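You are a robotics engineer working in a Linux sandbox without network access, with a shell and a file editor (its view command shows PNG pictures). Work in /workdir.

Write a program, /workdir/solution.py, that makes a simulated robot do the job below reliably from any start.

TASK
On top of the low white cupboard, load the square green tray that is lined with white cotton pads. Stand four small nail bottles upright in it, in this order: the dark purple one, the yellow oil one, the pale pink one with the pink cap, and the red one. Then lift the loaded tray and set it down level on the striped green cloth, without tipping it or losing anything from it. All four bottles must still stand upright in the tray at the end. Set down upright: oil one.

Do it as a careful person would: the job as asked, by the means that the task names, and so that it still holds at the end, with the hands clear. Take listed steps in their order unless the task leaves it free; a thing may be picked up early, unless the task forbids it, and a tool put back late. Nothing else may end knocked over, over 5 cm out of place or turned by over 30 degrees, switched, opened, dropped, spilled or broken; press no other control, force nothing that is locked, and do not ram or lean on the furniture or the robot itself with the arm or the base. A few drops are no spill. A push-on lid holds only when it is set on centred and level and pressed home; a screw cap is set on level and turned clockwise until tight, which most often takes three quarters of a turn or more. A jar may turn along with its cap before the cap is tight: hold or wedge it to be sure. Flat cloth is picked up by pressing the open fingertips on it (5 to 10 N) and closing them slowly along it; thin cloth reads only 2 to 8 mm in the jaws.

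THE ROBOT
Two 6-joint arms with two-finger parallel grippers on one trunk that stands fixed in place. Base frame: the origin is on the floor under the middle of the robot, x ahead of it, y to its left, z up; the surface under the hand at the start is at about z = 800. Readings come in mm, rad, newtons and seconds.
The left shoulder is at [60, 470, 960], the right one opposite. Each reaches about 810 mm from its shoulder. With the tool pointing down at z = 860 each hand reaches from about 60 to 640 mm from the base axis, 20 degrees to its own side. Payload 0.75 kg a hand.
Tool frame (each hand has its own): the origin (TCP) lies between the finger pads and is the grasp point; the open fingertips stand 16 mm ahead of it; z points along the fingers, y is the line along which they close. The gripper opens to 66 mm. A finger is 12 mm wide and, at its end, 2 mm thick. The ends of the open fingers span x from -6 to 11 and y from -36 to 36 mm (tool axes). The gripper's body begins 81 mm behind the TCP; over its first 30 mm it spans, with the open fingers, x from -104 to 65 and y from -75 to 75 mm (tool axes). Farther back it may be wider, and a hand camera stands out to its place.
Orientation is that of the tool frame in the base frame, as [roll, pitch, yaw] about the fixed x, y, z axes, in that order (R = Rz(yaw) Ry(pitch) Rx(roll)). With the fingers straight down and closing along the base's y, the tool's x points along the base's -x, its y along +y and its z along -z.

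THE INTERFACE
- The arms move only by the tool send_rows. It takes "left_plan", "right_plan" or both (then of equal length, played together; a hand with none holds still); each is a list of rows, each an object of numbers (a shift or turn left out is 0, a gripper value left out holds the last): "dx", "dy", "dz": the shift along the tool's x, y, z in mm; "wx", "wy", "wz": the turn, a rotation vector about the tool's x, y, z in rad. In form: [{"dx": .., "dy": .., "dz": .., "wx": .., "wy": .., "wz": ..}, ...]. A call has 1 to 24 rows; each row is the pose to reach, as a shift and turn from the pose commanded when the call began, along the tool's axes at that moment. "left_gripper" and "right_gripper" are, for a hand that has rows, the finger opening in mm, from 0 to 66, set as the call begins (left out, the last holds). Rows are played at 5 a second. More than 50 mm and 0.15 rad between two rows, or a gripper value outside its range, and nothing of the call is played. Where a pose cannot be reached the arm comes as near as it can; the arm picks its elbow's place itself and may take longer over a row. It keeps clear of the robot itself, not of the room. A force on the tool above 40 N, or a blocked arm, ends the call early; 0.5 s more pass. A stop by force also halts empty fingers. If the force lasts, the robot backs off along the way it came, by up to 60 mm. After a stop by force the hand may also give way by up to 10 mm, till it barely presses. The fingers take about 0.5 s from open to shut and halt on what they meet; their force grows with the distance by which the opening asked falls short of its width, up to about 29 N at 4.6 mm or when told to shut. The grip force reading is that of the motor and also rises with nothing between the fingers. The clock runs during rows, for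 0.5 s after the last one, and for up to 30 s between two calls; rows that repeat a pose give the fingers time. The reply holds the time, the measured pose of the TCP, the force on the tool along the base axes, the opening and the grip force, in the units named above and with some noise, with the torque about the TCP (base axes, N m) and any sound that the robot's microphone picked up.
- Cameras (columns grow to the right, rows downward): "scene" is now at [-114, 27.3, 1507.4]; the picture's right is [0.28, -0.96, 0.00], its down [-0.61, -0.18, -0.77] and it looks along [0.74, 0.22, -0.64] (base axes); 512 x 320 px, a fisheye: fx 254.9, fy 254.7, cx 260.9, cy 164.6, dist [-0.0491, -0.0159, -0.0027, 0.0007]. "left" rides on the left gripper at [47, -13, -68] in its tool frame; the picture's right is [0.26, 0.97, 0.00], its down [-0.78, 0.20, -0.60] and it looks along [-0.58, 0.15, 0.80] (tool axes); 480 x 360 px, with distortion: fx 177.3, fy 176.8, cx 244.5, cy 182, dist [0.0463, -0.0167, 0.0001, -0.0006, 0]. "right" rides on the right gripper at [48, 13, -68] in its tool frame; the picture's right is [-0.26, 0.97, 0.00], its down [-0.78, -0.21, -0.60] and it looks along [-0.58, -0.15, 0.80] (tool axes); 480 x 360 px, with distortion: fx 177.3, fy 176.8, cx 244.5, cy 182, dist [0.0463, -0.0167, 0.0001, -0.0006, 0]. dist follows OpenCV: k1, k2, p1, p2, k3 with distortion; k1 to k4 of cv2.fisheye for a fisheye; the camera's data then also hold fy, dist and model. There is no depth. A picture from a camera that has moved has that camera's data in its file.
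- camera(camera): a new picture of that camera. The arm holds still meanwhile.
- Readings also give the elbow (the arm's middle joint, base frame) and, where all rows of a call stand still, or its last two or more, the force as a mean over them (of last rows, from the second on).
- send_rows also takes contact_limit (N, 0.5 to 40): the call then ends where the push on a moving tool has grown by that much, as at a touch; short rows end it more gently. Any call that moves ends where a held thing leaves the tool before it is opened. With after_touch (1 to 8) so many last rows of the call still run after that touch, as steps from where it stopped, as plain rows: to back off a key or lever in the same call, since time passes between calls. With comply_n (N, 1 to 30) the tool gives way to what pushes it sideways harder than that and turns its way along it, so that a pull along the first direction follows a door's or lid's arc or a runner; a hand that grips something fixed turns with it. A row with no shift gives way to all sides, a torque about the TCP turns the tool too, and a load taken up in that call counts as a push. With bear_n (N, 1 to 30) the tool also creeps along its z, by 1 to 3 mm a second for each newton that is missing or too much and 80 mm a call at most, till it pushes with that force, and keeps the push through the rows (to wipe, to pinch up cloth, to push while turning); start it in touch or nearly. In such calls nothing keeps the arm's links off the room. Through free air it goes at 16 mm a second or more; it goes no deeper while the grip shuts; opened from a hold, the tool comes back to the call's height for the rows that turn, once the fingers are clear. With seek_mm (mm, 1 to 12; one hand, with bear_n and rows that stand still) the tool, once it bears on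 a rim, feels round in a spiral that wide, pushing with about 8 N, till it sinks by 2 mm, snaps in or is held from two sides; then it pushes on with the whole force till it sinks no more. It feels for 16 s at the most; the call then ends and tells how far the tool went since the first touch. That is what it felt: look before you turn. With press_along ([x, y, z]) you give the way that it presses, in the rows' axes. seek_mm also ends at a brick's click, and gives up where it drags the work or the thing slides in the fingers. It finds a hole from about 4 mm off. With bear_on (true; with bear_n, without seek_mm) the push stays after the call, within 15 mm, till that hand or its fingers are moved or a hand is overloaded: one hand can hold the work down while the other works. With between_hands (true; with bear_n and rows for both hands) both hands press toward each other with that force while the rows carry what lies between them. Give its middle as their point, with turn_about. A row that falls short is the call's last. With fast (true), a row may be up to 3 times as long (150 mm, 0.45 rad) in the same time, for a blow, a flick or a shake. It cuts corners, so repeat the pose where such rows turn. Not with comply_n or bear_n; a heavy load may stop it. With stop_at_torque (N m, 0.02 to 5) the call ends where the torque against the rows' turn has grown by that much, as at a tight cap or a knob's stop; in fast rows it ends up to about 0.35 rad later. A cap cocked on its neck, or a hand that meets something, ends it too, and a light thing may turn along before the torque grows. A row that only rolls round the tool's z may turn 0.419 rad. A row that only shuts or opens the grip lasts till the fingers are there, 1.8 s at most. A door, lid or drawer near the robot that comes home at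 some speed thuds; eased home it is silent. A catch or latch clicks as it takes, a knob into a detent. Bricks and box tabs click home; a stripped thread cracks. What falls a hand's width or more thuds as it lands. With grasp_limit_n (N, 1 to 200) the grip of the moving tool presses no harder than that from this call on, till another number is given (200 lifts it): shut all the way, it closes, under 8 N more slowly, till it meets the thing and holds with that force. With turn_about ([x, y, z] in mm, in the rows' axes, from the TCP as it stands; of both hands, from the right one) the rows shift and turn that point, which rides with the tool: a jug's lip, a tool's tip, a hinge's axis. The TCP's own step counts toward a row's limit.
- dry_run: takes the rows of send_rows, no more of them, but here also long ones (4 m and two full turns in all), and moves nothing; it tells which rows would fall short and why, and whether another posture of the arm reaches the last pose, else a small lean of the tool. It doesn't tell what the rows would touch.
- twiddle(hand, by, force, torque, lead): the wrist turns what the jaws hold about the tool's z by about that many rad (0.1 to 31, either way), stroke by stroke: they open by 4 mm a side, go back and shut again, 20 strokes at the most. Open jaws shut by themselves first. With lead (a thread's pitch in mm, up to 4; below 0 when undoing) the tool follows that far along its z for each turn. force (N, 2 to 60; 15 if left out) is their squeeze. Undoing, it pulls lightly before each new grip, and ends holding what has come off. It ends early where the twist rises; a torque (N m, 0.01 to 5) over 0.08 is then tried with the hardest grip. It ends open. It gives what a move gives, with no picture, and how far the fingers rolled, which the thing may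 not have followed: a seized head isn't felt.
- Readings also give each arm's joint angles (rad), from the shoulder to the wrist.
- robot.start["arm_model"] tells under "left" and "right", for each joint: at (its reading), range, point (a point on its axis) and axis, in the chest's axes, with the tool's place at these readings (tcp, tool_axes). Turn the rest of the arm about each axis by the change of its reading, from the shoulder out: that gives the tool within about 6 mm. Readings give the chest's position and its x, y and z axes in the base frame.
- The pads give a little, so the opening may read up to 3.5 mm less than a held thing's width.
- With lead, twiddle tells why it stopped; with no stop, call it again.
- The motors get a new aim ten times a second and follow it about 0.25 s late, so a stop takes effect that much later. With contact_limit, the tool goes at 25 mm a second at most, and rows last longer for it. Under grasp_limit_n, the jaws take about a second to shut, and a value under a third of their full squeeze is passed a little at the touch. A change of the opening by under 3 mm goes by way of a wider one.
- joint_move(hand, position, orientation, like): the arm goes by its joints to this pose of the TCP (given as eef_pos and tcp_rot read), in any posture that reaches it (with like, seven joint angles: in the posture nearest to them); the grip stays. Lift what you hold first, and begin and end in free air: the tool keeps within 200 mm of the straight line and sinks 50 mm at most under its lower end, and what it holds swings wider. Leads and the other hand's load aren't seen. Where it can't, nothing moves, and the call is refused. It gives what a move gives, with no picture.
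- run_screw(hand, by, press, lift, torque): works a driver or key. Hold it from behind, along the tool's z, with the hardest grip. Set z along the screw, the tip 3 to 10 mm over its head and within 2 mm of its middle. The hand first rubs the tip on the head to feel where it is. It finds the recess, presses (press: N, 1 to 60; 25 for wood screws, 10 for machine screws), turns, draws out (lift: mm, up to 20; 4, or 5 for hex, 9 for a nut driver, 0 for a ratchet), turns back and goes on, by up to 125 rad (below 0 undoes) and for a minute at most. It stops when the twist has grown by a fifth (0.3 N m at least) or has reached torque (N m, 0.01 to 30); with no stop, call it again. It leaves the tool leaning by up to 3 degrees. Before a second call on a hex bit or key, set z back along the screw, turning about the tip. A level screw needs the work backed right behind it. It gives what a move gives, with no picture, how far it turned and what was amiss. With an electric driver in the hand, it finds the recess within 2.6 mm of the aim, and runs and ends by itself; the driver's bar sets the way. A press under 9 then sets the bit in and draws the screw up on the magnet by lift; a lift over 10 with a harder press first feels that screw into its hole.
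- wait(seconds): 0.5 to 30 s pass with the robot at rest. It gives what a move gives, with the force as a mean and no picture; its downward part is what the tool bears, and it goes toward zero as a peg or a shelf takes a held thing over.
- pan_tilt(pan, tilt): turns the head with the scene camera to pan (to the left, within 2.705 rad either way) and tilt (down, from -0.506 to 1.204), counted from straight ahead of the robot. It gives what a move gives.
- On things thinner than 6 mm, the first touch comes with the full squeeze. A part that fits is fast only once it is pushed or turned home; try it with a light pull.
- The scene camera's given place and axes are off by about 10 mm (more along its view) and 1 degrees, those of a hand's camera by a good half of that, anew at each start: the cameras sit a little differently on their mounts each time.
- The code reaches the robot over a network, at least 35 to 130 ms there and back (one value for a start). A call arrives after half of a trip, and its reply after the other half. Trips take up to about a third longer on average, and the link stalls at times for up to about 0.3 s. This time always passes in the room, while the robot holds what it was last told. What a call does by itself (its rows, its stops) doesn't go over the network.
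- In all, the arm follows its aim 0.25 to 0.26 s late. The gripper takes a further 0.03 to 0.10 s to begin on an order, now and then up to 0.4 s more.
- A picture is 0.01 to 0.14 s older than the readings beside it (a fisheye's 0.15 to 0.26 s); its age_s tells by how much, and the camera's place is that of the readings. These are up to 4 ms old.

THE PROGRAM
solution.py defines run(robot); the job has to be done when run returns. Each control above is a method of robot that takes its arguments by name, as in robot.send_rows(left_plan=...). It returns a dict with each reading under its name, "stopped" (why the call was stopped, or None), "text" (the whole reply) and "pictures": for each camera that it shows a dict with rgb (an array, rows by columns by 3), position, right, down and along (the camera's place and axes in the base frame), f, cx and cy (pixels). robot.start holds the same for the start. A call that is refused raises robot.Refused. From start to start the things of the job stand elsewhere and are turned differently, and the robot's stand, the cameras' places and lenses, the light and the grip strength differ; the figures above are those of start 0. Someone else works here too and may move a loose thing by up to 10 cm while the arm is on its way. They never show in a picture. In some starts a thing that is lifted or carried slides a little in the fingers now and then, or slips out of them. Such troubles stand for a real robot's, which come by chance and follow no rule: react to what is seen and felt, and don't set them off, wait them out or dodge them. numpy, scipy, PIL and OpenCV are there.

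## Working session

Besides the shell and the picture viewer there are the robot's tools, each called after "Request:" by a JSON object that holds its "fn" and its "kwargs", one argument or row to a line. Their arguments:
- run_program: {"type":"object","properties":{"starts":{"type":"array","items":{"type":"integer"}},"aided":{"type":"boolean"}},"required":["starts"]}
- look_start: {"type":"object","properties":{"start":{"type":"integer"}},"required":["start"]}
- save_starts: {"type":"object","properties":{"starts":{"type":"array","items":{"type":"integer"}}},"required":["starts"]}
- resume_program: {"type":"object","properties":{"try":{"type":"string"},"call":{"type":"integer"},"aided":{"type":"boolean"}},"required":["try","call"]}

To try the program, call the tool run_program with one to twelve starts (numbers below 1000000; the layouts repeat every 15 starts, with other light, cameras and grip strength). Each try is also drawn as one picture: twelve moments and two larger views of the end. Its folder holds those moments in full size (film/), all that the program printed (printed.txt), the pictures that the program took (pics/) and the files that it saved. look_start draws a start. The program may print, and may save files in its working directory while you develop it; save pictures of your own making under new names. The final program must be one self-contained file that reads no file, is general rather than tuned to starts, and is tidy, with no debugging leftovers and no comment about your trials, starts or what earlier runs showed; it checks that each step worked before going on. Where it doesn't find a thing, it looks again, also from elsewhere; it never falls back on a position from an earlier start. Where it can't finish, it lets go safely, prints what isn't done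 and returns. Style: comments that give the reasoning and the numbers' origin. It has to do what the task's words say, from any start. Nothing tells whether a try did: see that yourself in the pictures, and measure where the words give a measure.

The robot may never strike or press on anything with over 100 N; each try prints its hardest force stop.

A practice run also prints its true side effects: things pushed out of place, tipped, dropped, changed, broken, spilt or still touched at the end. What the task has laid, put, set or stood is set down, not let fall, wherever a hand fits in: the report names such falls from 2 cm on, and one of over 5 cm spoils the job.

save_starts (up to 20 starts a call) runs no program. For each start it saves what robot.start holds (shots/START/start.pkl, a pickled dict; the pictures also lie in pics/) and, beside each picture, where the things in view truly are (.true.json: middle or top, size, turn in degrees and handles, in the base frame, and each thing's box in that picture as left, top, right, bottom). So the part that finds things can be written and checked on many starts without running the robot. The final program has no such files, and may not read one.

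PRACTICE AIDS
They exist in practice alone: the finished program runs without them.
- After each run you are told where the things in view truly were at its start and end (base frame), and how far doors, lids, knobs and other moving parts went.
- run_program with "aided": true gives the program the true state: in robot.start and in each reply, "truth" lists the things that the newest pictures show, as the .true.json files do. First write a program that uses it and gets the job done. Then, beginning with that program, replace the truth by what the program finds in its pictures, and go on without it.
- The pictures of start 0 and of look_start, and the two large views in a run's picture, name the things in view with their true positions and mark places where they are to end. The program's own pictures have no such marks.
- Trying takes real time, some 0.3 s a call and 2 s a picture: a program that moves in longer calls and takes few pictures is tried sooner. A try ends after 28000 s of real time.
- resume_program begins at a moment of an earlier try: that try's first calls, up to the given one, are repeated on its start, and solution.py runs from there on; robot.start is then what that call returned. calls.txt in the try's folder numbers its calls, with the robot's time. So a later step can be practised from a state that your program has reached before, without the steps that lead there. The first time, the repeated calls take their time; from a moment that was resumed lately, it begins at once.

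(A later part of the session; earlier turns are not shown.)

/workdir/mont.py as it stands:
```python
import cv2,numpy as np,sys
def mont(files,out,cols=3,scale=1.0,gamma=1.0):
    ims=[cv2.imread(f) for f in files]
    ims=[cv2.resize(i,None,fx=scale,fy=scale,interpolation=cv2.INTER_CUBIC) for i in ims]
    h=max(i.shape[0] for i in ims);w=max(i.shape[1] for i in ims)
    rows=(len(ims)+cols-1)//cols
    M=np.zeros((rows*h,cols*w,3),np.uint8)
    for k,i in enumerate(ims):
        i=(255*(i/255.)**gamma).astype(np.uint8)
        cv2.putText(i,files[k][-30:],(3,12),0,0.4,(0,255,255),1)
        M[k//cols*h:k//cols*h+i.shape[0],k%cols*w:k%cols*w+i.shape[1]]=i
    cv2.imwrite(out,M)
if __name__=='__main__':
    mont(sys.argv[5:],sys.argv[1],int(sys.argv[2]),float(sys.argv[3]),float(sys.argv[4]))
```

View /workdir/runs/029_start10010/film.png

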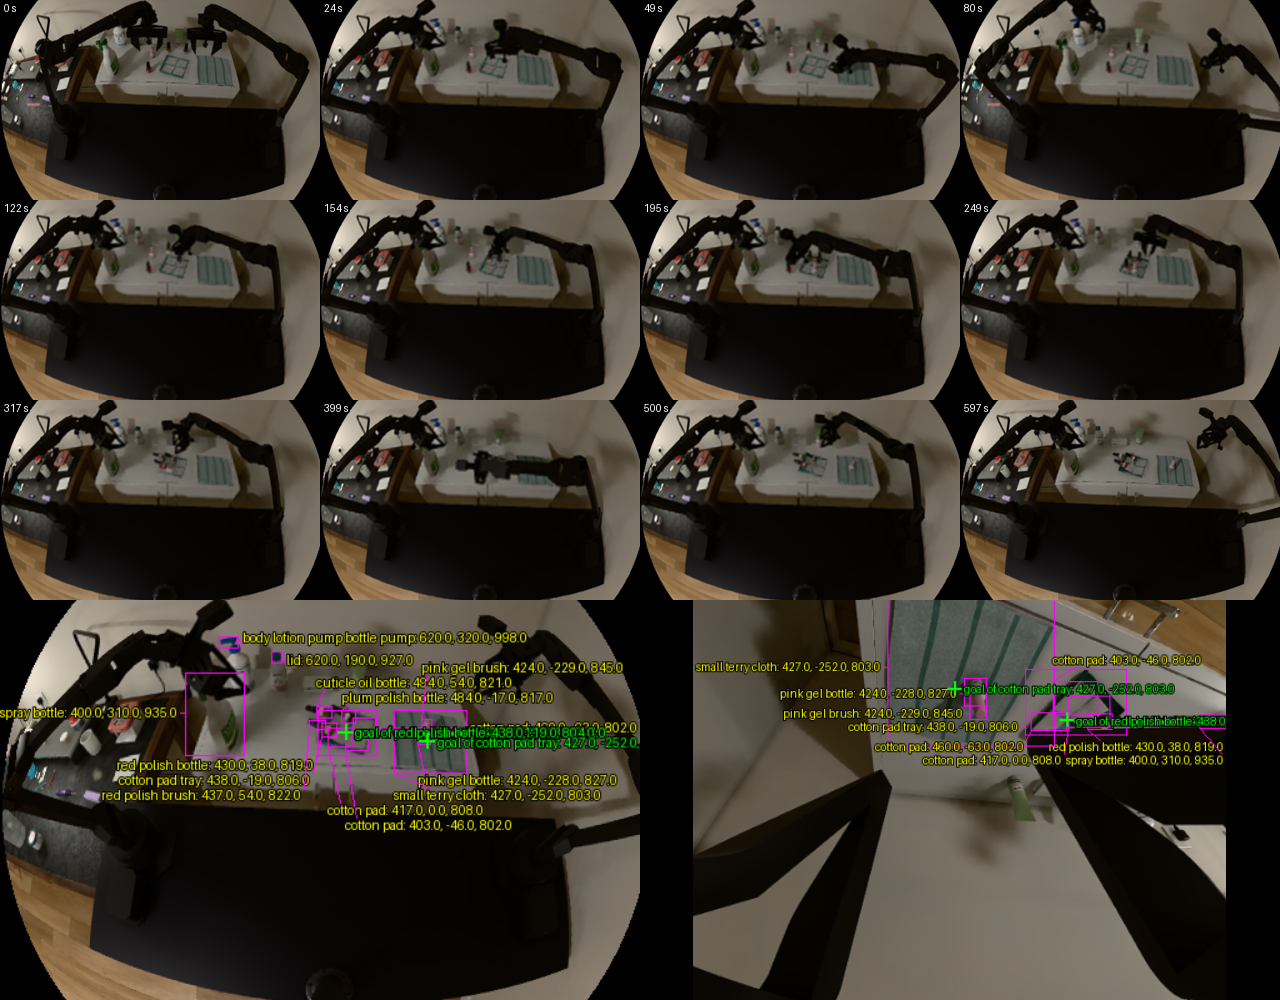

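```bash
cd /workdir; cut -c1-220 runs/029_start10010/calls.txt | sed -n 1,200p
```

```text
1 5.4 s send_rows
2 7.4 s send_rows
3 9.0 s send_rows
4 9.0 s camera
5 10.4 s send_rows
6 10.5 s camera
7 12.1 s send_rows
8 12.2 s camera
9 13.6 s send_rows
10 13.6 s camera
11 13.9 s camera
12 18.3 s send_rows
13 18.4 s camera
14 20.6 s send_rows
15 20.7 s camera
16 24.1 s send_rows
17 24.2 s camera
18 29.6 s send_rows
19 31.0 s send_rows
20 31.1 s camera
21 36.5 s send_rows
22 38.3 s send_rows
23 38.3 s camera
24 43.8 s send_rows
25 45.0 s send_rows
26 45.0 s camera
27 48.9 s send_rows
28 48.9 s camera
29 52.6 s send_rows
30 52.7 s camera
31 56.1 s send_rows
32 56.2 s camera
33 59.0 s send_rows
34 59.1 s camera
35 62.9 s send_rows
36 63.0 s camera
37 67.0 s send_rows
38 67.0 s camera
39 72.6 s send_rows
40 75.0 s send_rows
41 75.0 s camera
42 79.7 s send_rows
43 79.7 s camera
44 82.1 s send_rows
45 100.5 s send_rows
46 100.6 s camera
47 103.7 s send_rows
48 103.7 s camera
49 105.3 s send_rows
50 107.9 s send_rows
51 108.0 s camera
52 108.2 s camera
53 110.9 s send_rows
54 113.1 s send_rows
55 115.3 s send_rows
56 117.5 s send_rows
57 117.5 s camera
58 117.7 s camera
59 119.8 s send_rows
60 122.1 s send_rows
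61 123.7 s send_rows
62 126.3 s send_rows
63 126.4 s camera
64 129.0 s send_rows
65 129.1 s camera
66 132.1 s send_rows
67 132.2 s camera
68 133.8 s send_rows
69 136.6 s send_rows
70 138.3 s send_rows
71 139.9 s send_rows
72 140.0 s camera
73 140.2 s camera
74 144.4 s send_rows
75 148.4 s send_rows
76 148.5 s camera
77 148.7 s camera
78 150.9 s send_rows
79 153.5 s send_rows
80 155.1 s send_rows
81 157.7 s send_rows
82 157.8 s camera
83 161.0 s send_rows
84 161.1 s camera
85 164.1 s send_rows
86 164.2 s camera
87 166.0 s send_rows
88 166.1 s camera
89 167.7 s send_rows
90 170.3 s send_rows
91 170.4 s camera
92 170.6 s camera
93 173.3 s send_rows
94 175.9 s send_rows
95 178.5 s send_rows
96 181.0 s send_rows
97 183.3 s send_rows
98 183.4 s camera
99 183.7 s camera
100 185.7 s send_rows
101 187.9 s send_rows
102 189.3 s send_rows
103 191.9 s send_rows
104 191.9 s camera
105 195.5 s send_rows
106 195.6 s camera
107 198.7 s send_rows
108 198.8 s camera
109 200.6 s send_rows
110 200.7 s camera
111 202.3 s send_rows
112 205.0 s send_rows
113 205.0 s camera
114 205.2 s camera
115 209.0 s send_rows
116 211.2 s send_rows
117 213.4 s send_rows
118 215.6 s send_rows
119 215.6 s camera
120 215.8 s camera
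121 218.1 s send_rows
122 219.7 s send_rows
123 221.4 s send_rows
124 223.8 s send_rows
125 225.4 s send_rows
126 228.0 s send_rows
127 228.1 s camera
128 228.2 s camera
129 231.4 s send_rows
130 231.5 s camera
131 235.7 s send_rows
132 235.8 s camera
133 239.8 s send_rows
134 239.9 s camera
135 245.6 s send_rows
136 247.3 s send_rows
137 248.9 s send_rows
138 250.5 s send_rows
139 253.5 s send_rows
140 255.1 s send_rows
141 255.2 s camera
142 255.2 s camera
143 258.1 s send_rows
144 259.7 s send_rows
145 262.1 s send_rows
146 263.4 s send_rows
147 265.6 s send_rows
148 267.4 s send_rows
149 267.5 s camera
150 271.1 s send_rows
151 272.9 s send_rows
152 273.7 s send_rows
153 277.1 s send_rows
154 278.6 s send_rows
155 278.7 s camera
156 282.7 s send_rows
157 282.8 s camera
158 287.0 s send_rows
159 287.1 s camera
160 291.2 s send_rows
161 291.2 s camera
162 298.1 s send_rows
163 298.1 s camera
164 302.1 s send_rows
165 302.4 s camera
166 306.4 s send_rows
167 306.4 s camera
168 311.3 s send_rows
169 311.4 s camera
170 317.1 s send_rows
171 317.2 s camera
172 321.2 s send_rows
173 321.3 s camera
174 325.1 s send_rows
175 325.2 s camera
176 331.6 s send_rows
177 331.7 s camera
178 337.6 s send_rows
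179 337.7 s camera
180 342.3 s send_rows
181 342.4 s camera
182 347.0 s send_rows
183 347.1 s camera
184 355.4 s send_rows
185 358.0 s send_rows
186 358.0 s camera
187 361.9 s send_rows
188 361.9 s camera
189 365.9 s send_rows
190 365.9 s camera
191 375.4 s send_rows
192 376.9 s send_rows
193 377.0 s camera
194 381.0 s send_rows
195 381.1 s camera
196 385.3 s send_rows
197 385.4 s camera
198 394.1 s send_rows
199 394.9 s send_rows
200 398.9 s send_rows
```

```bash
cd /workdir; ls runs/029_start10010/pics | grep png | tr '\n' ' '; cat dev/mont.py | head -30
```

```text
000_left.png 000_right.png 000_scene.png 005_right.png 008_right.png 010_left.png 012_left.png 013_left.png 016_right.png 018_right.png 021_right.png 025_right.png 029_right.png 033_right.png 036_right.png 038_right.png 041_right.png 043_right.png 046_right.png 048_left.png 052_left.png 055_left.png 059_right.png 061_right.png 065_right.png 066_left.png 072_right.png 073_left.png 079_right.png 082_right.png 084_right.png 090_right.png 091_left.png 095_right.png 096_left.png 102_right.png 104_right.png 107_right.png 109_right.png 112_right.png 113_left.png 121_right.png 122_left.png 127_right.png 130_right.png 132_right.png 134_right.png 137_right.png 138_left.png 144_right.png 145_left.png 153_right.png 154_left.png 156_right.png 159_right.png 161_right.png 169_right.png 170_left.png 178_right.png 185_left.png 187_right.png 189_right.png 191_right.png 194_right.png 196_right.png 198_right.png 200_right.png 203_right.png 205_right.png 207_right.png 209_right.png 212_right.png 214_right.png 216_right.png 220_right.png 222_right.png 224_right.png 228_right.png 230_right.png 232_right.png 238_right.png 251_left.png 253_right.png 259_right.png 266_right.png 272_right.png 275_right.png 276_left.png 278_right.png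 280_right.png 282_right.png 285_right.png 287_right.png 289_right.png 290_left.png 292_right.png 294_right.png 296_right.png 297_left.png 300_right.png 302_right.png 304_right.png 305_left.png 307_right.png 309_right.png 311_right.png 312_left.png 315_right.png 317_right.png 319_right.png 320_left.png 322_right.png 324_right.png 326_right.png 327_left.png 330_right.png 332_right.png 334_right.png cat: dev/mont.py: No such file or directory
```

```bash
cd /workdir/dev; cat p6_job.py
```

```text
from p5_plan import *
#--
# ---------------------------------------------------------------- The job

ORDER = ['purple', 'oil', 'pink', 'red']
TABLE = 800.0           # as given; the calibration refines it
# Where the left hand waits and watches: out of the right arm's way, and over the tallest things on its side of the cupboard.
PARK = np.array([290.0, 190.0, 1125.0])
# Places to look at in a search; together their pictures cover what the right hand reaches of the cupboard.
LOOKOUTS = [(450, -40), (420, -260), (440, 90), (540, -120), (330, -100), (540, 40), (330, 60), (500, -330)]
# Views of the tray as (distance, lean, swing, roll), in mm and degrees, which between them turn every joint.
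CALIBRATION_VIEWS = [(260, 30, 0, 0), (190, 25, -35, 0), (160, 0, 0, -50), (135, 0, 0, 50),
                     (160, 25, 30, 0), (170, 42, 0, 0), (300, 10, -20, 0)]
SHORT_HOLD = CAP_TOP - 6        # higher up, half of each pad is off the cap
TRAY_LIFT = 32.0        # clear of the cloth even if the tray sags, and no great fall should it slip
TRAY_LEG = 70.0         # the tray is carried so far between two checks
MOST_SAG = np.radians(8)        # the tray's far edge then hangs 18 mm low, and is still clear of the cloth
MOST_MISHAPS, MOST_ALIKE = 12, 4        # what has failed in the same way so often won't work next time either


class Job:
    def __init__(self, robot):
        self.hand, self.watcher = Hand(robot, 'right'), Hand(robot, 'left')
        self.ready = self.parked = False
        self.table = TABLE
        self.tray = self.cloth = None           # their poses
        self.bottles = {}
        self.wall = None                        # by which the tray is to be carried
        self.benches = None                     # places that were seen to be free, where a fallen bottle can be stood up
        self.front = self.back = None           # the x between which the cupboard's top is free of other things
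        self.held = self.held_width = None      # the bottle in the fingers (tool frame), and their opening on it
        self.home = None                        # where it stood
        self.pinch = None                       # the tray in the fingers
        self.stood = 0                          # so many bottles stand in the tray in their order
        self.carried = False                    # the tray has been carried since the last one was stood in it
        self.upset = False                      # a step has failed, so what is known may no longer be true

    # ---- What is known

    def loaded(self, kind):
        bottle = self.bottles.get(kind)
        return bool(bottle) and bottle.tilt() < 0.15 and off_middle(bottle.foot, self.tray) < TRAY_HALF - 12

    def others(self, kind):
        return [b for k, b in self.bottles.items() if k != kind]

    def on_cloth(self, p):
        return self.cloth is not None and off_middle(p, self.cloth) < CLOTH_HALF

    def ground(self, p):
        """The point under p on the cupboard, or on the cloth."""
        return np.r_[p[:2], self.table + CLOTH_HIGH * self.on_cloth(p)]

    def take_tray(self, p, yaw):
        """The tray now rests at p, and what stood in it has moved with it."""
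        tray = self.ground(p), yawed(yaw)
        for kind in list(filter(self.loaded, ORDER)):
            self.bottles[kind] = Bottle(kind, self.bottles[kind].seen_from(*self.tray).placed(*tray).foot)
        self.tray = tray

    def left_to_do(self):
        left = ['the %s bottle is not stood in the tray' % kind for kind in ORDER[self.stood:]]
        if not (self.carried and all(map(self.on_cloth, corners(self.tray)))):
            left.append('the loaded tray is not set down on the cloth')
        return left

    # ---- Looking

    def park(self):
        if not self.parked:
            self.watcher.move(PARK, facing(PARK, np.r_[LOOKOUTS[0], TABLE]))
            self.parked = True

    def watch(self, target):
        """Turns the left hand's camera on target, from as near as it reaches but outside the right hand's 260 mm."""
        target = np.r_[target[:2], self.table]
        way = unit((PARK - target) * [1, 1, 0])
        for back in range(260, 700, 20):
            p = target + min(back, (PARK - target) @ way) * way + (PARK[2] - self.table) * UP
            if self.watcher.chain.slack(p, facing(p, target)) > 2 * SLACK:
                break
        self.parked = False
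        self.watcher.move(p, facing(p, target))

    def clear_height(self, R):
        """The TCP's height at which all of the hand passes well over the caps."""
        return self.table + CAP_TOP + 26 - (HAND[OPEN_PICK] @ R[2]).min()

    def rise(self):
        p, R = self.hand.pose()
        if p[2] < self.clear_height(R):
            self.hand.move(np.r_[p[:2], self.clear_height(R)], step=10)

    def go(self, p, R, grip):
        """Takes the empty hand there, over all the bottles, with the left one out of its way."""
        self.park()
        way = self.hand.sweep(p, R, 30)
        self.hand.follow([(np.r_[place[:2], max(place[2], self.clear_height(axes) - 4)], axes) for place, axes in way], grip)

    def look_at(self, target, distance=260.0, lean=30, swing=0, roll=0):
        """A picture of target from the right hand (angles in degrees), which leans further where it wouldn't reach."""
        hand, target = self.hand, np.r_[target[:2], self.table]
        for degrees in range(lean, 66, 3):
            R = pointing(bearing(target - hand.chain.shoulder) + np.radians(swing), np.radians(degrees)) @ yawed(np.radians(roll))
            p = target - distance * R[:, 2]
            p[2] = max(p[2], self.clear_height(R))
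            if hand.chain.slack(p, R) > 1.5 * SLACK and hand.posture(p, R) is not None:
                self.go(p, R, OPEN_WIDE)
                break
        return hand.look()

    def see_tray(self, views):
        """Takes the tray's place from these views. False if they don't show it."""
        def fitted(p, R, bottles=()):
            return TrayFit(views, self.ground(p), R, bottles=bottles, ground=CLOTH_GREEN if self.on_cloth(p) else 1)
        fit = fitted(*self.tray, self.bottles.values())
        for some in [views] + [[v] for v in views if len(views) > 1]:
            found = not fit.sure and seek_tray(some, self.table)
            other = found and fitted(*found)
            if other and other.sure:
                fit = other
        if fit.good:        # a square looks the same after each quarter turn; the nearest keeps its walls' numbers
            yaw = bearing(self.tray[1][:, 0])
            self.take_tray(fit.p, yaw + wrap(bearing(fit.R[:, 0]) - yaw, np.pi / 2))
        return fit.good

    def see_cloth(self, views):
        """Takes the cloth's place from these views. False if they don't show it."""
        found = seek_cloth(views, self.table, self.tray)
        self.cloth = found or self.cloth
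        return bool(found)

    def see_bottle(self, kind, views, tried):
        """Takes the bottle's place from two or more views. False if they don't show it."""
        was, bottle = self.bottles.get(kind), None
        if len(views) < 2:
            return False
        if was:
            bottle, agree = fit_cap(views, was, (6, 6, 2, 0.05, 0.05, 0.1), others=self.others(kind))
        if not was or len(agree) < 2 or apart(bottle.foot, was.foot) > 8:
            bottle = seek_bottle(views, kind, self.table)
        if was and not bottle and len(views) > 2:
            bottle = self.seek_fallen(kind, views[-4:], tried)
        if bottle:
            self.bottles[kind] = bottle
        return bool(bottle)

    def seek_fallen(self, kind, views, tried):
        """Far views only hint at a lying bottle, which may have rolled some 200 mm. Three near, steep ones tell how it lies."""
        others = self.others(kind)
        guesses = guess_bottles(views, kind, self.table, self.bottles[kind].foot, 210, FLAT[::2], others)
        caps = (guess.at(CAP_MIDDLE) for guess in guesses)
        cap = next((c for c in caps if c[0] > self.front and all(apart(c, t) > 25 for t in tried)), None)
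        if cap is None or len(tried) > 3:
            return None
        tried.append(cap)
        near = [self.look_at(cap, 130, lean, swing) for lean, swing in ((15, 45), (0, 0), (15, -45))]
        return seek_bottle(near, kind, self.table, cap, 24, UPRIGHT + FLAT + PROPPED, others)

    def find(self, name, see, views, was, distance):
        """Looks till see(views) has it: where it was, from three sides, and then all over the cupboard."""
        views = list(views)
        places = [(was, swing) for swing in (0, 30, -30) if was is not None] + [(t, 0) for t in LOOKOUTS]
        while not (views and see(views)):
            if not places:
                raise Mishap('the %s is not to be seen' % name)
            target, swing = places.pop(0)
            views.append(self.look_at(target, distance, 20, swing))

    def find_tray(self, views):
        was = self.tray[0]
        self.find('tray', lambda v: self.see_tray(v[-2:]), views, was, 170)
        if apart(self.tray[0], was) > 25:       # it was seen off the picture's middle: look straight at it
            self.see_tray([self.look_at(self.tray[0], 170, 20)])

    def find_cloth(self, views=()):
        was = self.cloth and self.cloth[0]
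        self.find('cloth', self.see_cloth, views, was, 300)
        if was is not None and apart(self.cloth[0], was) > 25:
            self.see_cloth([self.look_at(self.cloth[0], 300, 20)])

    def find_bottle(self, kind, views):
        was, tried = self.bottles.get(kind), []
        self.find(kind + ' bottle', lambda v: self.see_bottle(kind, v, tried), views, was and was.foot, 220)

    def survey(self):
        """Finds everything anew, and counts the bottles that still stand in the tray."""
        self.park()
        views = [self.watcher.look()] + [self.look_at(self.tray[0], 200, 25, swing) for swing in (-25, 25)]
        self.find_tray(views)
        self.find_cloth()
        for kind in ORDER:
            self.find_bottle(kind, views)
        self.stood = min([self.stood] + [k for k, kind in enumerate(ORDER) if not self.loaded(kind)])

    # ---- Getting ready

    def see_fingers(self, hand):
        """Calibrates a camera on its fingers, at two openings. Before something dark they don't show, so the hand turns."""
        for _ in range(4):
            views = []
            for width in (44, OPEN_WIDE):
                hand.hold(3, width)
                views.append(hand.look())
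            if fit_mount(hand, views):
                return
            hand.move(hand.pose()[0], hand.pose()[1] @ yawed(0.4))
        raise Mishap('the %s camera does not show its fingers' % hand.side)

    def calibrate_arms(self):
        """Finds the tray and calibrates both arms on it. Gives the views taken, which show the whole cupboard."""
        hand, watcher = self.hand, self.watcher
        views = [watcher.look()]
        for lookout in LOOKOUTS:
            views.append(self.look_at(lookout))
            found = seek_tray(views[-1:], TABLE) or seek_tray(views, TABLE)
            if found:
                break
        else:
            raise Mishap('the tray is not to be seen')
        target, fits = found[0], []
        views = views[:1] + [self.look_at(target, *how) for how in CALIBRATION_VIEWS]
        views += [self.look_at(LOOKOUTS[k]) for k in (2, 0, 1)]
        self.parked = False
        for shift, roll in (([90, -110, 0], 0.6), ([10, -160, 0], -0.6), ([70, -60, 0], -0.3)):
            watcher.move(PARK + shift, facing(PARK + shift, target, roll))
            views.append(watcher.look())
        self.park()
        for view in views:      # uncalibrated, each view puts the tray some centimetres and degrees off
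            found = seek_tray([view], TABLE)
            if found and apart(found[0], target) < 70:
                fits.append(TrayFit([view], *found, spans=(12, 6, 3, 2.5), spread=(20, 20, 15, 0.06, 0.06, 0.1)))
        fits = [fit for fit in fits if fit.good]
        while sum(f.edges[0][0].hand is hand for f in fits) >= 5:
            self.tray, misses = calibrate([hand, watcher], fits, TABLE)
            if max(misses) < 1.5:       # pixels; a view that is further off took something else for a wall
                return views
            fits.pop(int(np.argmax(misses)))
        raise Mishap('too few pictures agree on the tray')

    def get_ready(self):
        # The left hand gains its height in the first part of its way, before it comes to the tall things.
        z, way = self.watcher.pose()[0][2], self.watcher.line(PARK, facing(PARK, np.r_[LOOKOUTS[0], TABLE]), 20)
        self.watcher.follow([(np.r_[p[:2], min(z + 2.5 * (p[2] - z), PARK[2])], R) for p, R in way])
        self.parked = True
        self.see_fingers(self.hand)
        self.see_fingers(self.watcher)
        views = self.calibrate_arms()
        self.table, self.bottles, self.cloth = self.tray[0][2], {}, None
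        for view in views:
            view.update()
        for kind in ORDER:
            self.find_bottle(kind, views)
        self.find_cloth(views)
        self.wall = self.wall_grip([])[0]
        self.benches = np.linspace(self.cloth[0], self.tray[0], 7)
        self.front = min(self.cloth[0][0] - CLOTH_HALF, self.tray[0][0] - TRAY_HALF) - 2 * BODY_RADIUS
        self.back = max(b.foot[0] for b in self.bottles.values()) + 3 * BODY_RADIUS
        self.ready = True

    # ---- The bottles

    def hover(self, p, R):
        """Over and a little behind the grasp p, R, where the camera shows the whole bottle."""
        p = p + 45 * UP - 30 * unit(np.cross(R[:, 1], UP))
        return np.r_[p[:2], max(p[2], self.clear_height(R))], R

    def cap_grip(self, kind):
        plan = plan_pick(self.hand.chain, self.bottles[kind], self.others(kind))
        if plan is None:
            raise Mishap('the %s bottle is out of reach' % kind)
        return plan[1:]

    def approach(self, kind):
        """Brings the hand before the bottle, and follows it if it has been moved meanwhile."""
        for _ in range(4):
            was = self.bottles[kind]
            if was.fallen():
                raise Mishap('the %s bottle lies' % kind)
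            self.go(*self.hover(*self.cap_grip(kind)), OPEN_PICK)
            view = self.hand.look()
            bottle, agree = fit_cap([view], was)
            if agree and apart(bottle.foot, was.foot) < 8:
                self.bottles[kind] = bottle
                return
            bottle = seek_bottle([view], kind, self.table, was.foot)
            if bottle:
                self.bottles[kind] = bottle
            else:
                self.find_bottle(kind, [view, self.watcher.look()])
        raise Mishap('the %s bottle does not stay where it is' % kind)

    def pick(self, kind):
        """Takes the bottle by its cap. The camera centres the fingers to 1 mm, so that neither tips it as they shut."""
        self.approach(kind)
        hand, bottle, (p, R) = self.hand, self.bottles[kind], self.cap_grip(kind)
< truncated lines 297-344 >
...ot(self):
        """The held bottle's place in the tray, in the tray's frame."""
        spots = tray_spots(self.tray, self.wall)
        placed = [self.bottles[k] for k in ORDER if k != self.held.kind and self.loaded(k)]
        for bottle in placed:
            spots.pop(int(np.argmin([apart(s, bottle.foot) for s in spots])))
        waiting = [b for b in map(self.bottles.get, ORDER) if b not in placed]
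        return (plan_spots(self.hand.chain, waiting, spots, placed) - self.tray[0]) @ self.tray[1]

    def standing_on(self, spot):
        """The hand's pose at which the held bottle stands on spot."""
        plan = plan_place(self.hand.chain, self.held, self.hand.pose()[1], spot, self.others(self.held.kind))
        if plan is None:
            raise Mishap('the place for the %s bottle is out of reach' % self.held.kind)
        return plan[1:]

    def carry(self, spot):
        """Brings the held bottle over spot: low and round the others, and over them only where there is no such way.
        It goes in short legs, since a bottle that has slid down would push the tray along."""
        hand = self.hand
        for _ in range(6):
            if self.too_low() > 5:
                self.lift()
                continue
            p, R = self.standing_on(spot)
            over = np.r_[p[:2], p[2] - spot[2] + self.table + CARRY]
            way = plan_carry(hand.chain, self.held, hand.pose(), (over, R), self.others(self.held.kind))
            if way is None:
                self.hop(over, R)
            for pose in way or [(over, R)]:
                hand.move(*pose, step=10)
                if abs(hand.width - self.held_width) > 0.15:        # one step of the reading
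                    self.in_hand()
                if self.too_low() > 7:
                    break
            else:
                return
        raise Mishap('the %s bottle keeps sliding in the fingers' % self.held.kind)

    def hop(self, p, R):
        """Takes the held bottle over the pose p, R, at the least height at which nothing is in its way."""
        hand, others = self.hand, self.others(self.held.kind)
        points, way = np.vstack([HAND[OPEN_PLACE], self.held.points()]), hand.sweep(p, R, 16)
        for lift in range(20, 130, 10):
            clouds = [place + lift * UP + points @ axes.T for place, axes in way]
            if min(min(room(c, others), c[:, 2].min() - self.table - TRAY_HIGH) for c in clouds) > ROOM:
                break
        hand.move(hand.pose()[0] + lift * UP, step=8, within=4)
        hand.follow([(place + lift * UP, axes) for place, axes in way])

    def settle(self, p, R):
        """Lowers what the hand holds till it rests, with the hand at p, R. The arm gives about 1 mm for each newton,
        so aiming a little too deep presses gently; friction may hold it up, and then it aims deeper."""
        self.hand.move(p - 1 * UP, R, step=3.5, free=False)
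        if self.hand.pose()[0][2] > p[2] + 2:
            self.hand.move(p - 3.5 * UP, R, step=3.5, free=False)

    def put_down(self, p, R, width=OPEN_PLACE):
        """Lets go of the held bottle once it rests, with the hand at p, R."""
        self.hand.move(p + 9 * UP, R, step=6, within=2)
        self.settle(p, R)
        self.hand.hold(4, width)
        self.bottles[self.held.kind] = self.held.placed(p, R)
        self.held = None

    def set_down(self, p, R):
        """Stands the held bottle down; the fingers leave its cap upwards before the hand draws back."""
        self.put_down(p, R)
        p, R = self.hand.pose()
        self.hand.follow(self.hand.line(p + 30 * UP, R, 10) + [self.hover(p, R)])

    def load(self, kind):
        self.pick(kind)
        view = self.lift()
        if grip_height(self.held) > SHORT_HOLD:
            self.home = None        # it is put down where it is, and taken anew
            raise Mishap('the %s bottle has slid to the end of its cap' % kind)
        self.see_tray([view, self.watcher.look()])
        place = self.choose_spot()
        spot = self.tray[0] + self.tray[1] @ place
        for _ in range(4):
            self.carry(spot)
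            if not self.see_tray([self.in_hand(), self.watcher.look()]):
                raise Mishap('the tray is not under the %s bottle' % kind)
            was, spot = spot, self.tray[0] + self.tray[1] @ place
            if apart(spot, was) < 6:
                break
        else:
            raise Mishap('the tray does not stay where it is')
        self.set_down(*self.standing_on(spot))
        view = self.hand.look()
        bottle, agree = fit_cap([view], self.bottles[kind], (6, 6, 1.5, 0.03, 0.03, 0.01))
        if agree:
            self.bottles[kind] = bottle
        else:
            self.find_bottle(kind, [view, self.watcher.look()])
        if not self.loaded(kind):
            raise Mishap('the %s bottle does not stand in the tray' % kind)
        self.stood, self.carried = self.stood + 1, False

    # ---- A fallen bottle

    def take_fallen(self, kind, width, p, R):
        """Comes down along the fingers to the grasp p, R, corrects it by a close look, and grips."""
        hand, was = self.hand, self.bottles[kind]
        near = p - 28 * R[:, 2]
        self.go(np.r_[near[:2], max(near[2], self.clear_height(R))], R, width)
        hand.move(near, R, step=10, within=2)
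        bottle, agree = fit_cap([hand.look()], was, (6, 6, 1, 0.02, 0.02, 0.08))
        if not agree:
            bottle = was
        hand.move(p + (bottle.at(CAP_MIDDLE) - was.at(CAP_MIDDLE)) * [1, 1, 0], R, step=6, within=2.5)
        self.grip(bottle)
        self.home = None

    def fetch(self, kind):
        """Lays a fallen bottle where there is room to stand it up: across the arm, which can swing the hand from side to side."""
        hand, bottle, others = self.hand, self.bottles[kind], self.others(kind)
        beds = []
        for bench, swing in product(self.benches, np.radians([90, -90, 65, -65, 115, -115])):
            bed = Bottle(kind, self.ground(bench) + BODY_RADIUS * UP, heading(bearing(bench - hand.chain.shoulder) + swing))
            if all(plan_raise(hand, bed.varied(0, a * UP), others, self.tray) for a in (-0.15, 0.15)):     # it may roll a little
                beds.append(bed)
        grasps = fallen_grasps(hand.chain, bottle, others, self.tray, self.ground(bottle.foot)[2] + TRAY_FLOOR, self.back)
        plan = plan_fetch(hand, bottle, grasps, beds, others)
        if plan is None:
            raise Mishap('the fallen %s bottle cannot be got at' % kind)
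        width, grasp, (p, R) = plan
        self.take_fallen(kind, width, *grasp)
        self.hop(p, R)
        self.put_down(p, R, width)
        hand.move(p - 28 * R[:, 2], R, step=8)
        self.rise()
        self.find_bottle(kind, [self.watcher.look()])

    def right_up(self, kind):
        hand = self.hand
        way = plan_raise(hand, self.bottles[kind], self.others(kind), self.tray)
        if way is None:
            self.fetch(kind)
            way = plan_raise(hand, self.bottles[kind], self.others(kind), self.tray)
        if way is None:
            raise Mishap('the fallen %s bottle has rolled away' % kind)
        self.take_fallen(kind, OPEN_PICK, *way[0])
        hand.follow(way[1:])
        self.in_hand()
        p, R = hand.pose()
        foot, R = self.ground(self.held.placed(p, R).foot), levelling(R @ self.held.axis, UP) @ R
        self.set_down(foot - R @ self.held.foot, R)
        self.find_bottle(kind, [hand.look()])
        if self.bottles[kind].fallen():
            raise Mishap('the %s bottle has fallen again' % kind)

    # ---- The tray

    def wall_grip(self, bottles):
        plan = plan_tray(self.hand, self.tray, self.cloth, bottles)
        if plan is None:
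            raise Mishap('the tray or the cloth is out of reach')
        return plan

    def take_wall(self, wall, p, R):
        """Comes down astride the wall till the fingertips stand on the ground, and pinches it."""
        hand, was = self.hand, self.tray[0]
        p = p + (self.ground(p)[2] - was[2]) * UP       # the tray may lie across the cloth's edge
        self.go(p + 105 * UP, R, 0)
        empty = hand.squeeze
        self.watch(was)
        hand.move(p + 105 * UP, R, within=2, grip=OPEN_WALL)
        hand.move(p + 60 * UP, R, step=10, within=2)
        # The fingers have 5 mm of room across the wall; along it, twice that does no harm.
        if not self.see_tray([hand.look(), self.watcher.look()]) or (np.abs((self.tray[0] - was) @ R)[:2] > [10, 4.5]).any():
            raise Mishap('the tray is not under the hand')
        hand.move(p + 18 * UP, R, step=10, within=1.2)
        hand.move(p + 4 * UP, R, step=5, free=False)
        hand.hold(3, 6)     # nearly shut before they touch the pads, which they would drag along
        hand.move(p - 3 * UP, R, step=3, free=False)
        if hand.pose()[0][2] > p[2] + 2:
            hand.move(p - 6 * UP, R, step=3, free=False)
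        if hand.pose()[0][2] > p[2] + 5:
            raise Mishap('the fingers do not get down beside the wall')
        hand.hold(5, 0)
        # The wall sinks into the pads and reads only tenths of a mm, but it raises the squeeze by a quarter or more.
        if hand.width < 0.15 and hand.squeeze < 1.2 * empty:
            hand.hold(3, 4.5)
            raise Mishap('the fingers missed the wall')
        out = self.tray[1] @ SIDES[wall]        # the fingers have drawn the wall between them
        drawn = self.tray[0] + out * ((hand.pose()[0] + hand.pose()[1] @ FINGER_END - self.tray[0]) @ out - WALL)
        self.take_tray(drawn, bearing(self.tray[1][:, 0]))
        self.pinch = Pinch(hand.look(), (self.tray[0], turn(-SAG * np.cross(UP, out)) @ self.tray[1]), self.bottles.values())

    def pinching(self):
        """The squeeze is steady within 3 % on the wall, and falls by over 20 % without it."""
        return self.hand.squeeze > 0.89 * self.pinch.squeeze

    def hanging(self):
        """The place and yaw of the pinched tray."""
        p, R = self.hand.pose()
        return p + R @ self.pinch.p, bearing(R @ self.pinch.R[:, 0])

    def holding_tray_at(self, p, yaw):
        """The hand's pose at which the pinched tray is level at p."""
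        R = yawed(yaw) @ self.pinch.R.T
        return p - R @ self.pinch.p, R

    def check_pinch(self):
        if not self.pinching():
            raise Mishap('the tray has slipped out')
        if self.pinch.sag(self.hand.look()) > MOST_SAG:
            raise Mishap('the tray sags in the fingers')

    def carry_tray(self):
        self.survey()
        if self.stood < len(ORDER):
            return
        hand, (wall, p, R, by) = self.hand, self.wall_grip(list(self.bottles.values()))
        self.take_wall(wall, p, R)
        hand.move(hand.pose()[0] + TRAY_LIFT * UP, step=5, free=False, within=4)
        self.check_pinch()
        start, yaw = self.hanging()
        legs = int(np.ceil(apart(start, self.cloth[0]) / TRAY_LEG))
        for part in np.linspace(0, 1, legs + 1)[1:]:
            place = np.r_[(start + part * (self.cloth[0] - start))[:2], self.table + TRAY_LIFT]
            hand.move(*self.holding_tray_at(place, yaw + part * by), step=10, free=False)
            self.check_pinch()
        self.put_tray_down()
        self.carried = True
        self.survey()

    def put_tray_down(self):
        """Lowers the tray, level, till it rests; then the fingers go straight up between the bottles."""
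        hand, (p, yaw) = self.hand, self.hanging()
        rest = max(self.ground(corner)[2] for corner in corners((p, yawed(yaw))))
        p, R = self.holding_tray_at(np.r_[p[:2], rest], yaw)
        hand.move(p + 10 * UP, R, step=5, free=False)
        if not self.pinching():     # empty fingers must not come down on the wall: that would tip the tray up
            raise Mishap('the tray has slipped out')
        self.settle(p, R)
        self.take_tray(*self.hanging())
        self.pinch = None
        # The inner fingertip stands on the cotton pads and would ruck them up under the bottles:
        # it opens just enough to free the 3 mm wall, and further only once it is off them.
        hand.hold(4, 4.5)
        p, R = hand.pose()
        hand.move(p + 6 * UP, R, step=3, free=False)
        hand.hold(3, 9)
        hand.move(p + 25 * UP, R, step=6)
        hand.move(p + 110 * UP, levelling(R[:, 2], -UP) @ R, step=10)

    # ---- The whole

    def free_hand(self):
        """After a mishap: puts down what the hand still holds, and takes the hand up out of the way."""
        hand = self.hand
        if self.pinch and self.pinching():
            self.put_tray_down()
        elif self.pinch:
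            self.take_tray(*self.hanging())
            self.pinch = None
        if self.held and self.holding() and self.home is not None:
            home, self.home = self.home, None       # should this fail too, the bottle is put down where it then is
            self.carry(home)
            self.set_down(*self.standing_on(home))
        if self.held:
            p, R = hand.pose()
            bottle = self.held.placed(p, R)
            p = p + (self.ground(bottle.foot)[2] - bottle.points()[:, 2].min()) * UP
            if self.holding():
                self.put_down(p, R, OPEN_PICK)
            else:       # it is sought first under where it slipped
                hand.hold(3, OPEN_PLACE)
                self.bottles[bottle.kind], self.held = self.held.placed(p, R), None
        self.rise()

    def step(self, mishaps):
        """Does what is next. Of several fallen bottles, it begins with another after each mishap."""
        fallen = [kind for kind, bottle in self.bottles.items() if bottle.fallen()]
        if self.upset:
            self.free_hand()
            if self.ready:
                self.survey()
            self.upset = False
        elif not self.ready:
            self.get_ready()
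        elif fallen:
            self.right_up(fallen[mishaps % len(fallen)])
        elif self.stood < len(ORDER):
            self.load(ORDER[self.stood])
        else:
            self.carry_tray()

    def do(self):
        mishaps = []
        while self.upset or self.left_to_do():
            try:
                self.step(len(mishaps))
            except Mishap as mishap:
                self.upset = True
                mishaps.append(str(mishap))
                print('A step failed: %s.' % mishap)
                if len(mishaps) >= MOST_MISHAPS or mishaps.count(str(mishap)) >= MOST_ALIKE:
                    return self.give_up()
        print('The four bottles stand in the tray, and the tray stands on the cloth.')

    def give_up(self):
        for _ in range(3):
            try:
                self.free_hand()
                break
            except Mishap as mishap:
                print('The hand is not yet free: %s.' % mishap)
        print('Not done: %s.' % '; '.join(self.left_to_do() or ['the end could not be checked']))


def run(robot):
    Job(robot).do()
```

```bash
cd /workdir; cat mont.py; cd runs/029_start10010/pics; python3 /workdir/mont.py /tmp/m.png 3 1.0 0.6 161_right.png 169_right.png 170_left.png 178_right.png 185_left.png 187_right.png 189_right.png 191_right.png 194_right.png; for f in 169_right 178_right 185_left 187_right; do cat $f.json; echo; done
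```

```text
import cv2,numpy as np,sys
def mont(files,out,cols=3,scale=1.0,gamma=1.0):
    ims=[cv2.imread(f) for f in files]
    ims=[cv2.resize(i,None,fx=scale,fy=scale,interpolation=cv2.INTER_CUBIC) for i in ims]
    h=max(i.shape[0] for i in ims);w=max(i.shape[1] for i in ims)
    rows=(len(ims)+cols-1)//cols
    M=np.zeros((rows*h,cols*w,3),np.uint8)
    for k,i in enumerate(ims):
        i=(255*(i/255.)**gamma).astype(np.uint8)
        cv2.putText(i,files[k][-30:],(3,12),0,0.4,(0,255,255),1)
        M[k//cols*h:k//cols*h+i.shape[0],k%cols*w:k%cols*w+i.shape[1]]=i
    cv2.imwrite(out,M)
if __name__=='__main__':
    mont(sys.argv[5:],sys.argv[1],int(sys.argv[2]),float(sys.argv[3]),float(sys.argv[4]))
{"position": [374.3, -61.0, 945.4], "right": [0.5381, 0.8424, 0.0275], "down": [0.6866, -0.4571, 0.5652], "along": [0.4887, -0.2853, -0.8245], "f": 177.3, "cx": 244.5, "cy": 182.0, "fy": 176.8, "dist": [0.0463, -0.0167, 0.0001, -0.0006, 0], "model": "radial", "age_s": 0.017}
{"position": [374.7, -60.5, 886.7], "right": [0.5416, 0.8396, 0.0408], "down": [0.6787, -0.4655, 0.568], "along": [0.4959, -0.28, -0.822], "f": 177.3, "cx": 244.5, "cy": 182.0, "fy": 176.8, "dist": [0.0463, -0.0167, 0.0001, -0.0006, 0], "model": "radial", "age_s": 0.019}
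{"position": [236.7, 247.1, 1141.0], "right": [0.6665, 0.7146, -0.2122], "down": [0.3381, -0.0362, 0.9404], "along": [0.6644, -0.6986, -0.2657], "f": 177.3, "cx": 244.5, "cy": 182.0, "fy": 176.8, "dist": [0.0463, -0.0167, 0.0001, -0.0006, 0], "model": "radial", "age_s": 0.034}
{"position": [286.5, -74.2, 1024.4], "right": [-0.1967, 0.9703, 0.1409], "down": [0.5116, -0.0212, 0.859], "along": [0.8364, 0.241, -0.4921], "f": 177.3, "cx": 244.5, "cy": 182.0, "fy": 176.8, "dist": [0.0463, -0.0167, 0.0001, -0.0006, 0], "model": "radial", "age_s": 0.023}
```

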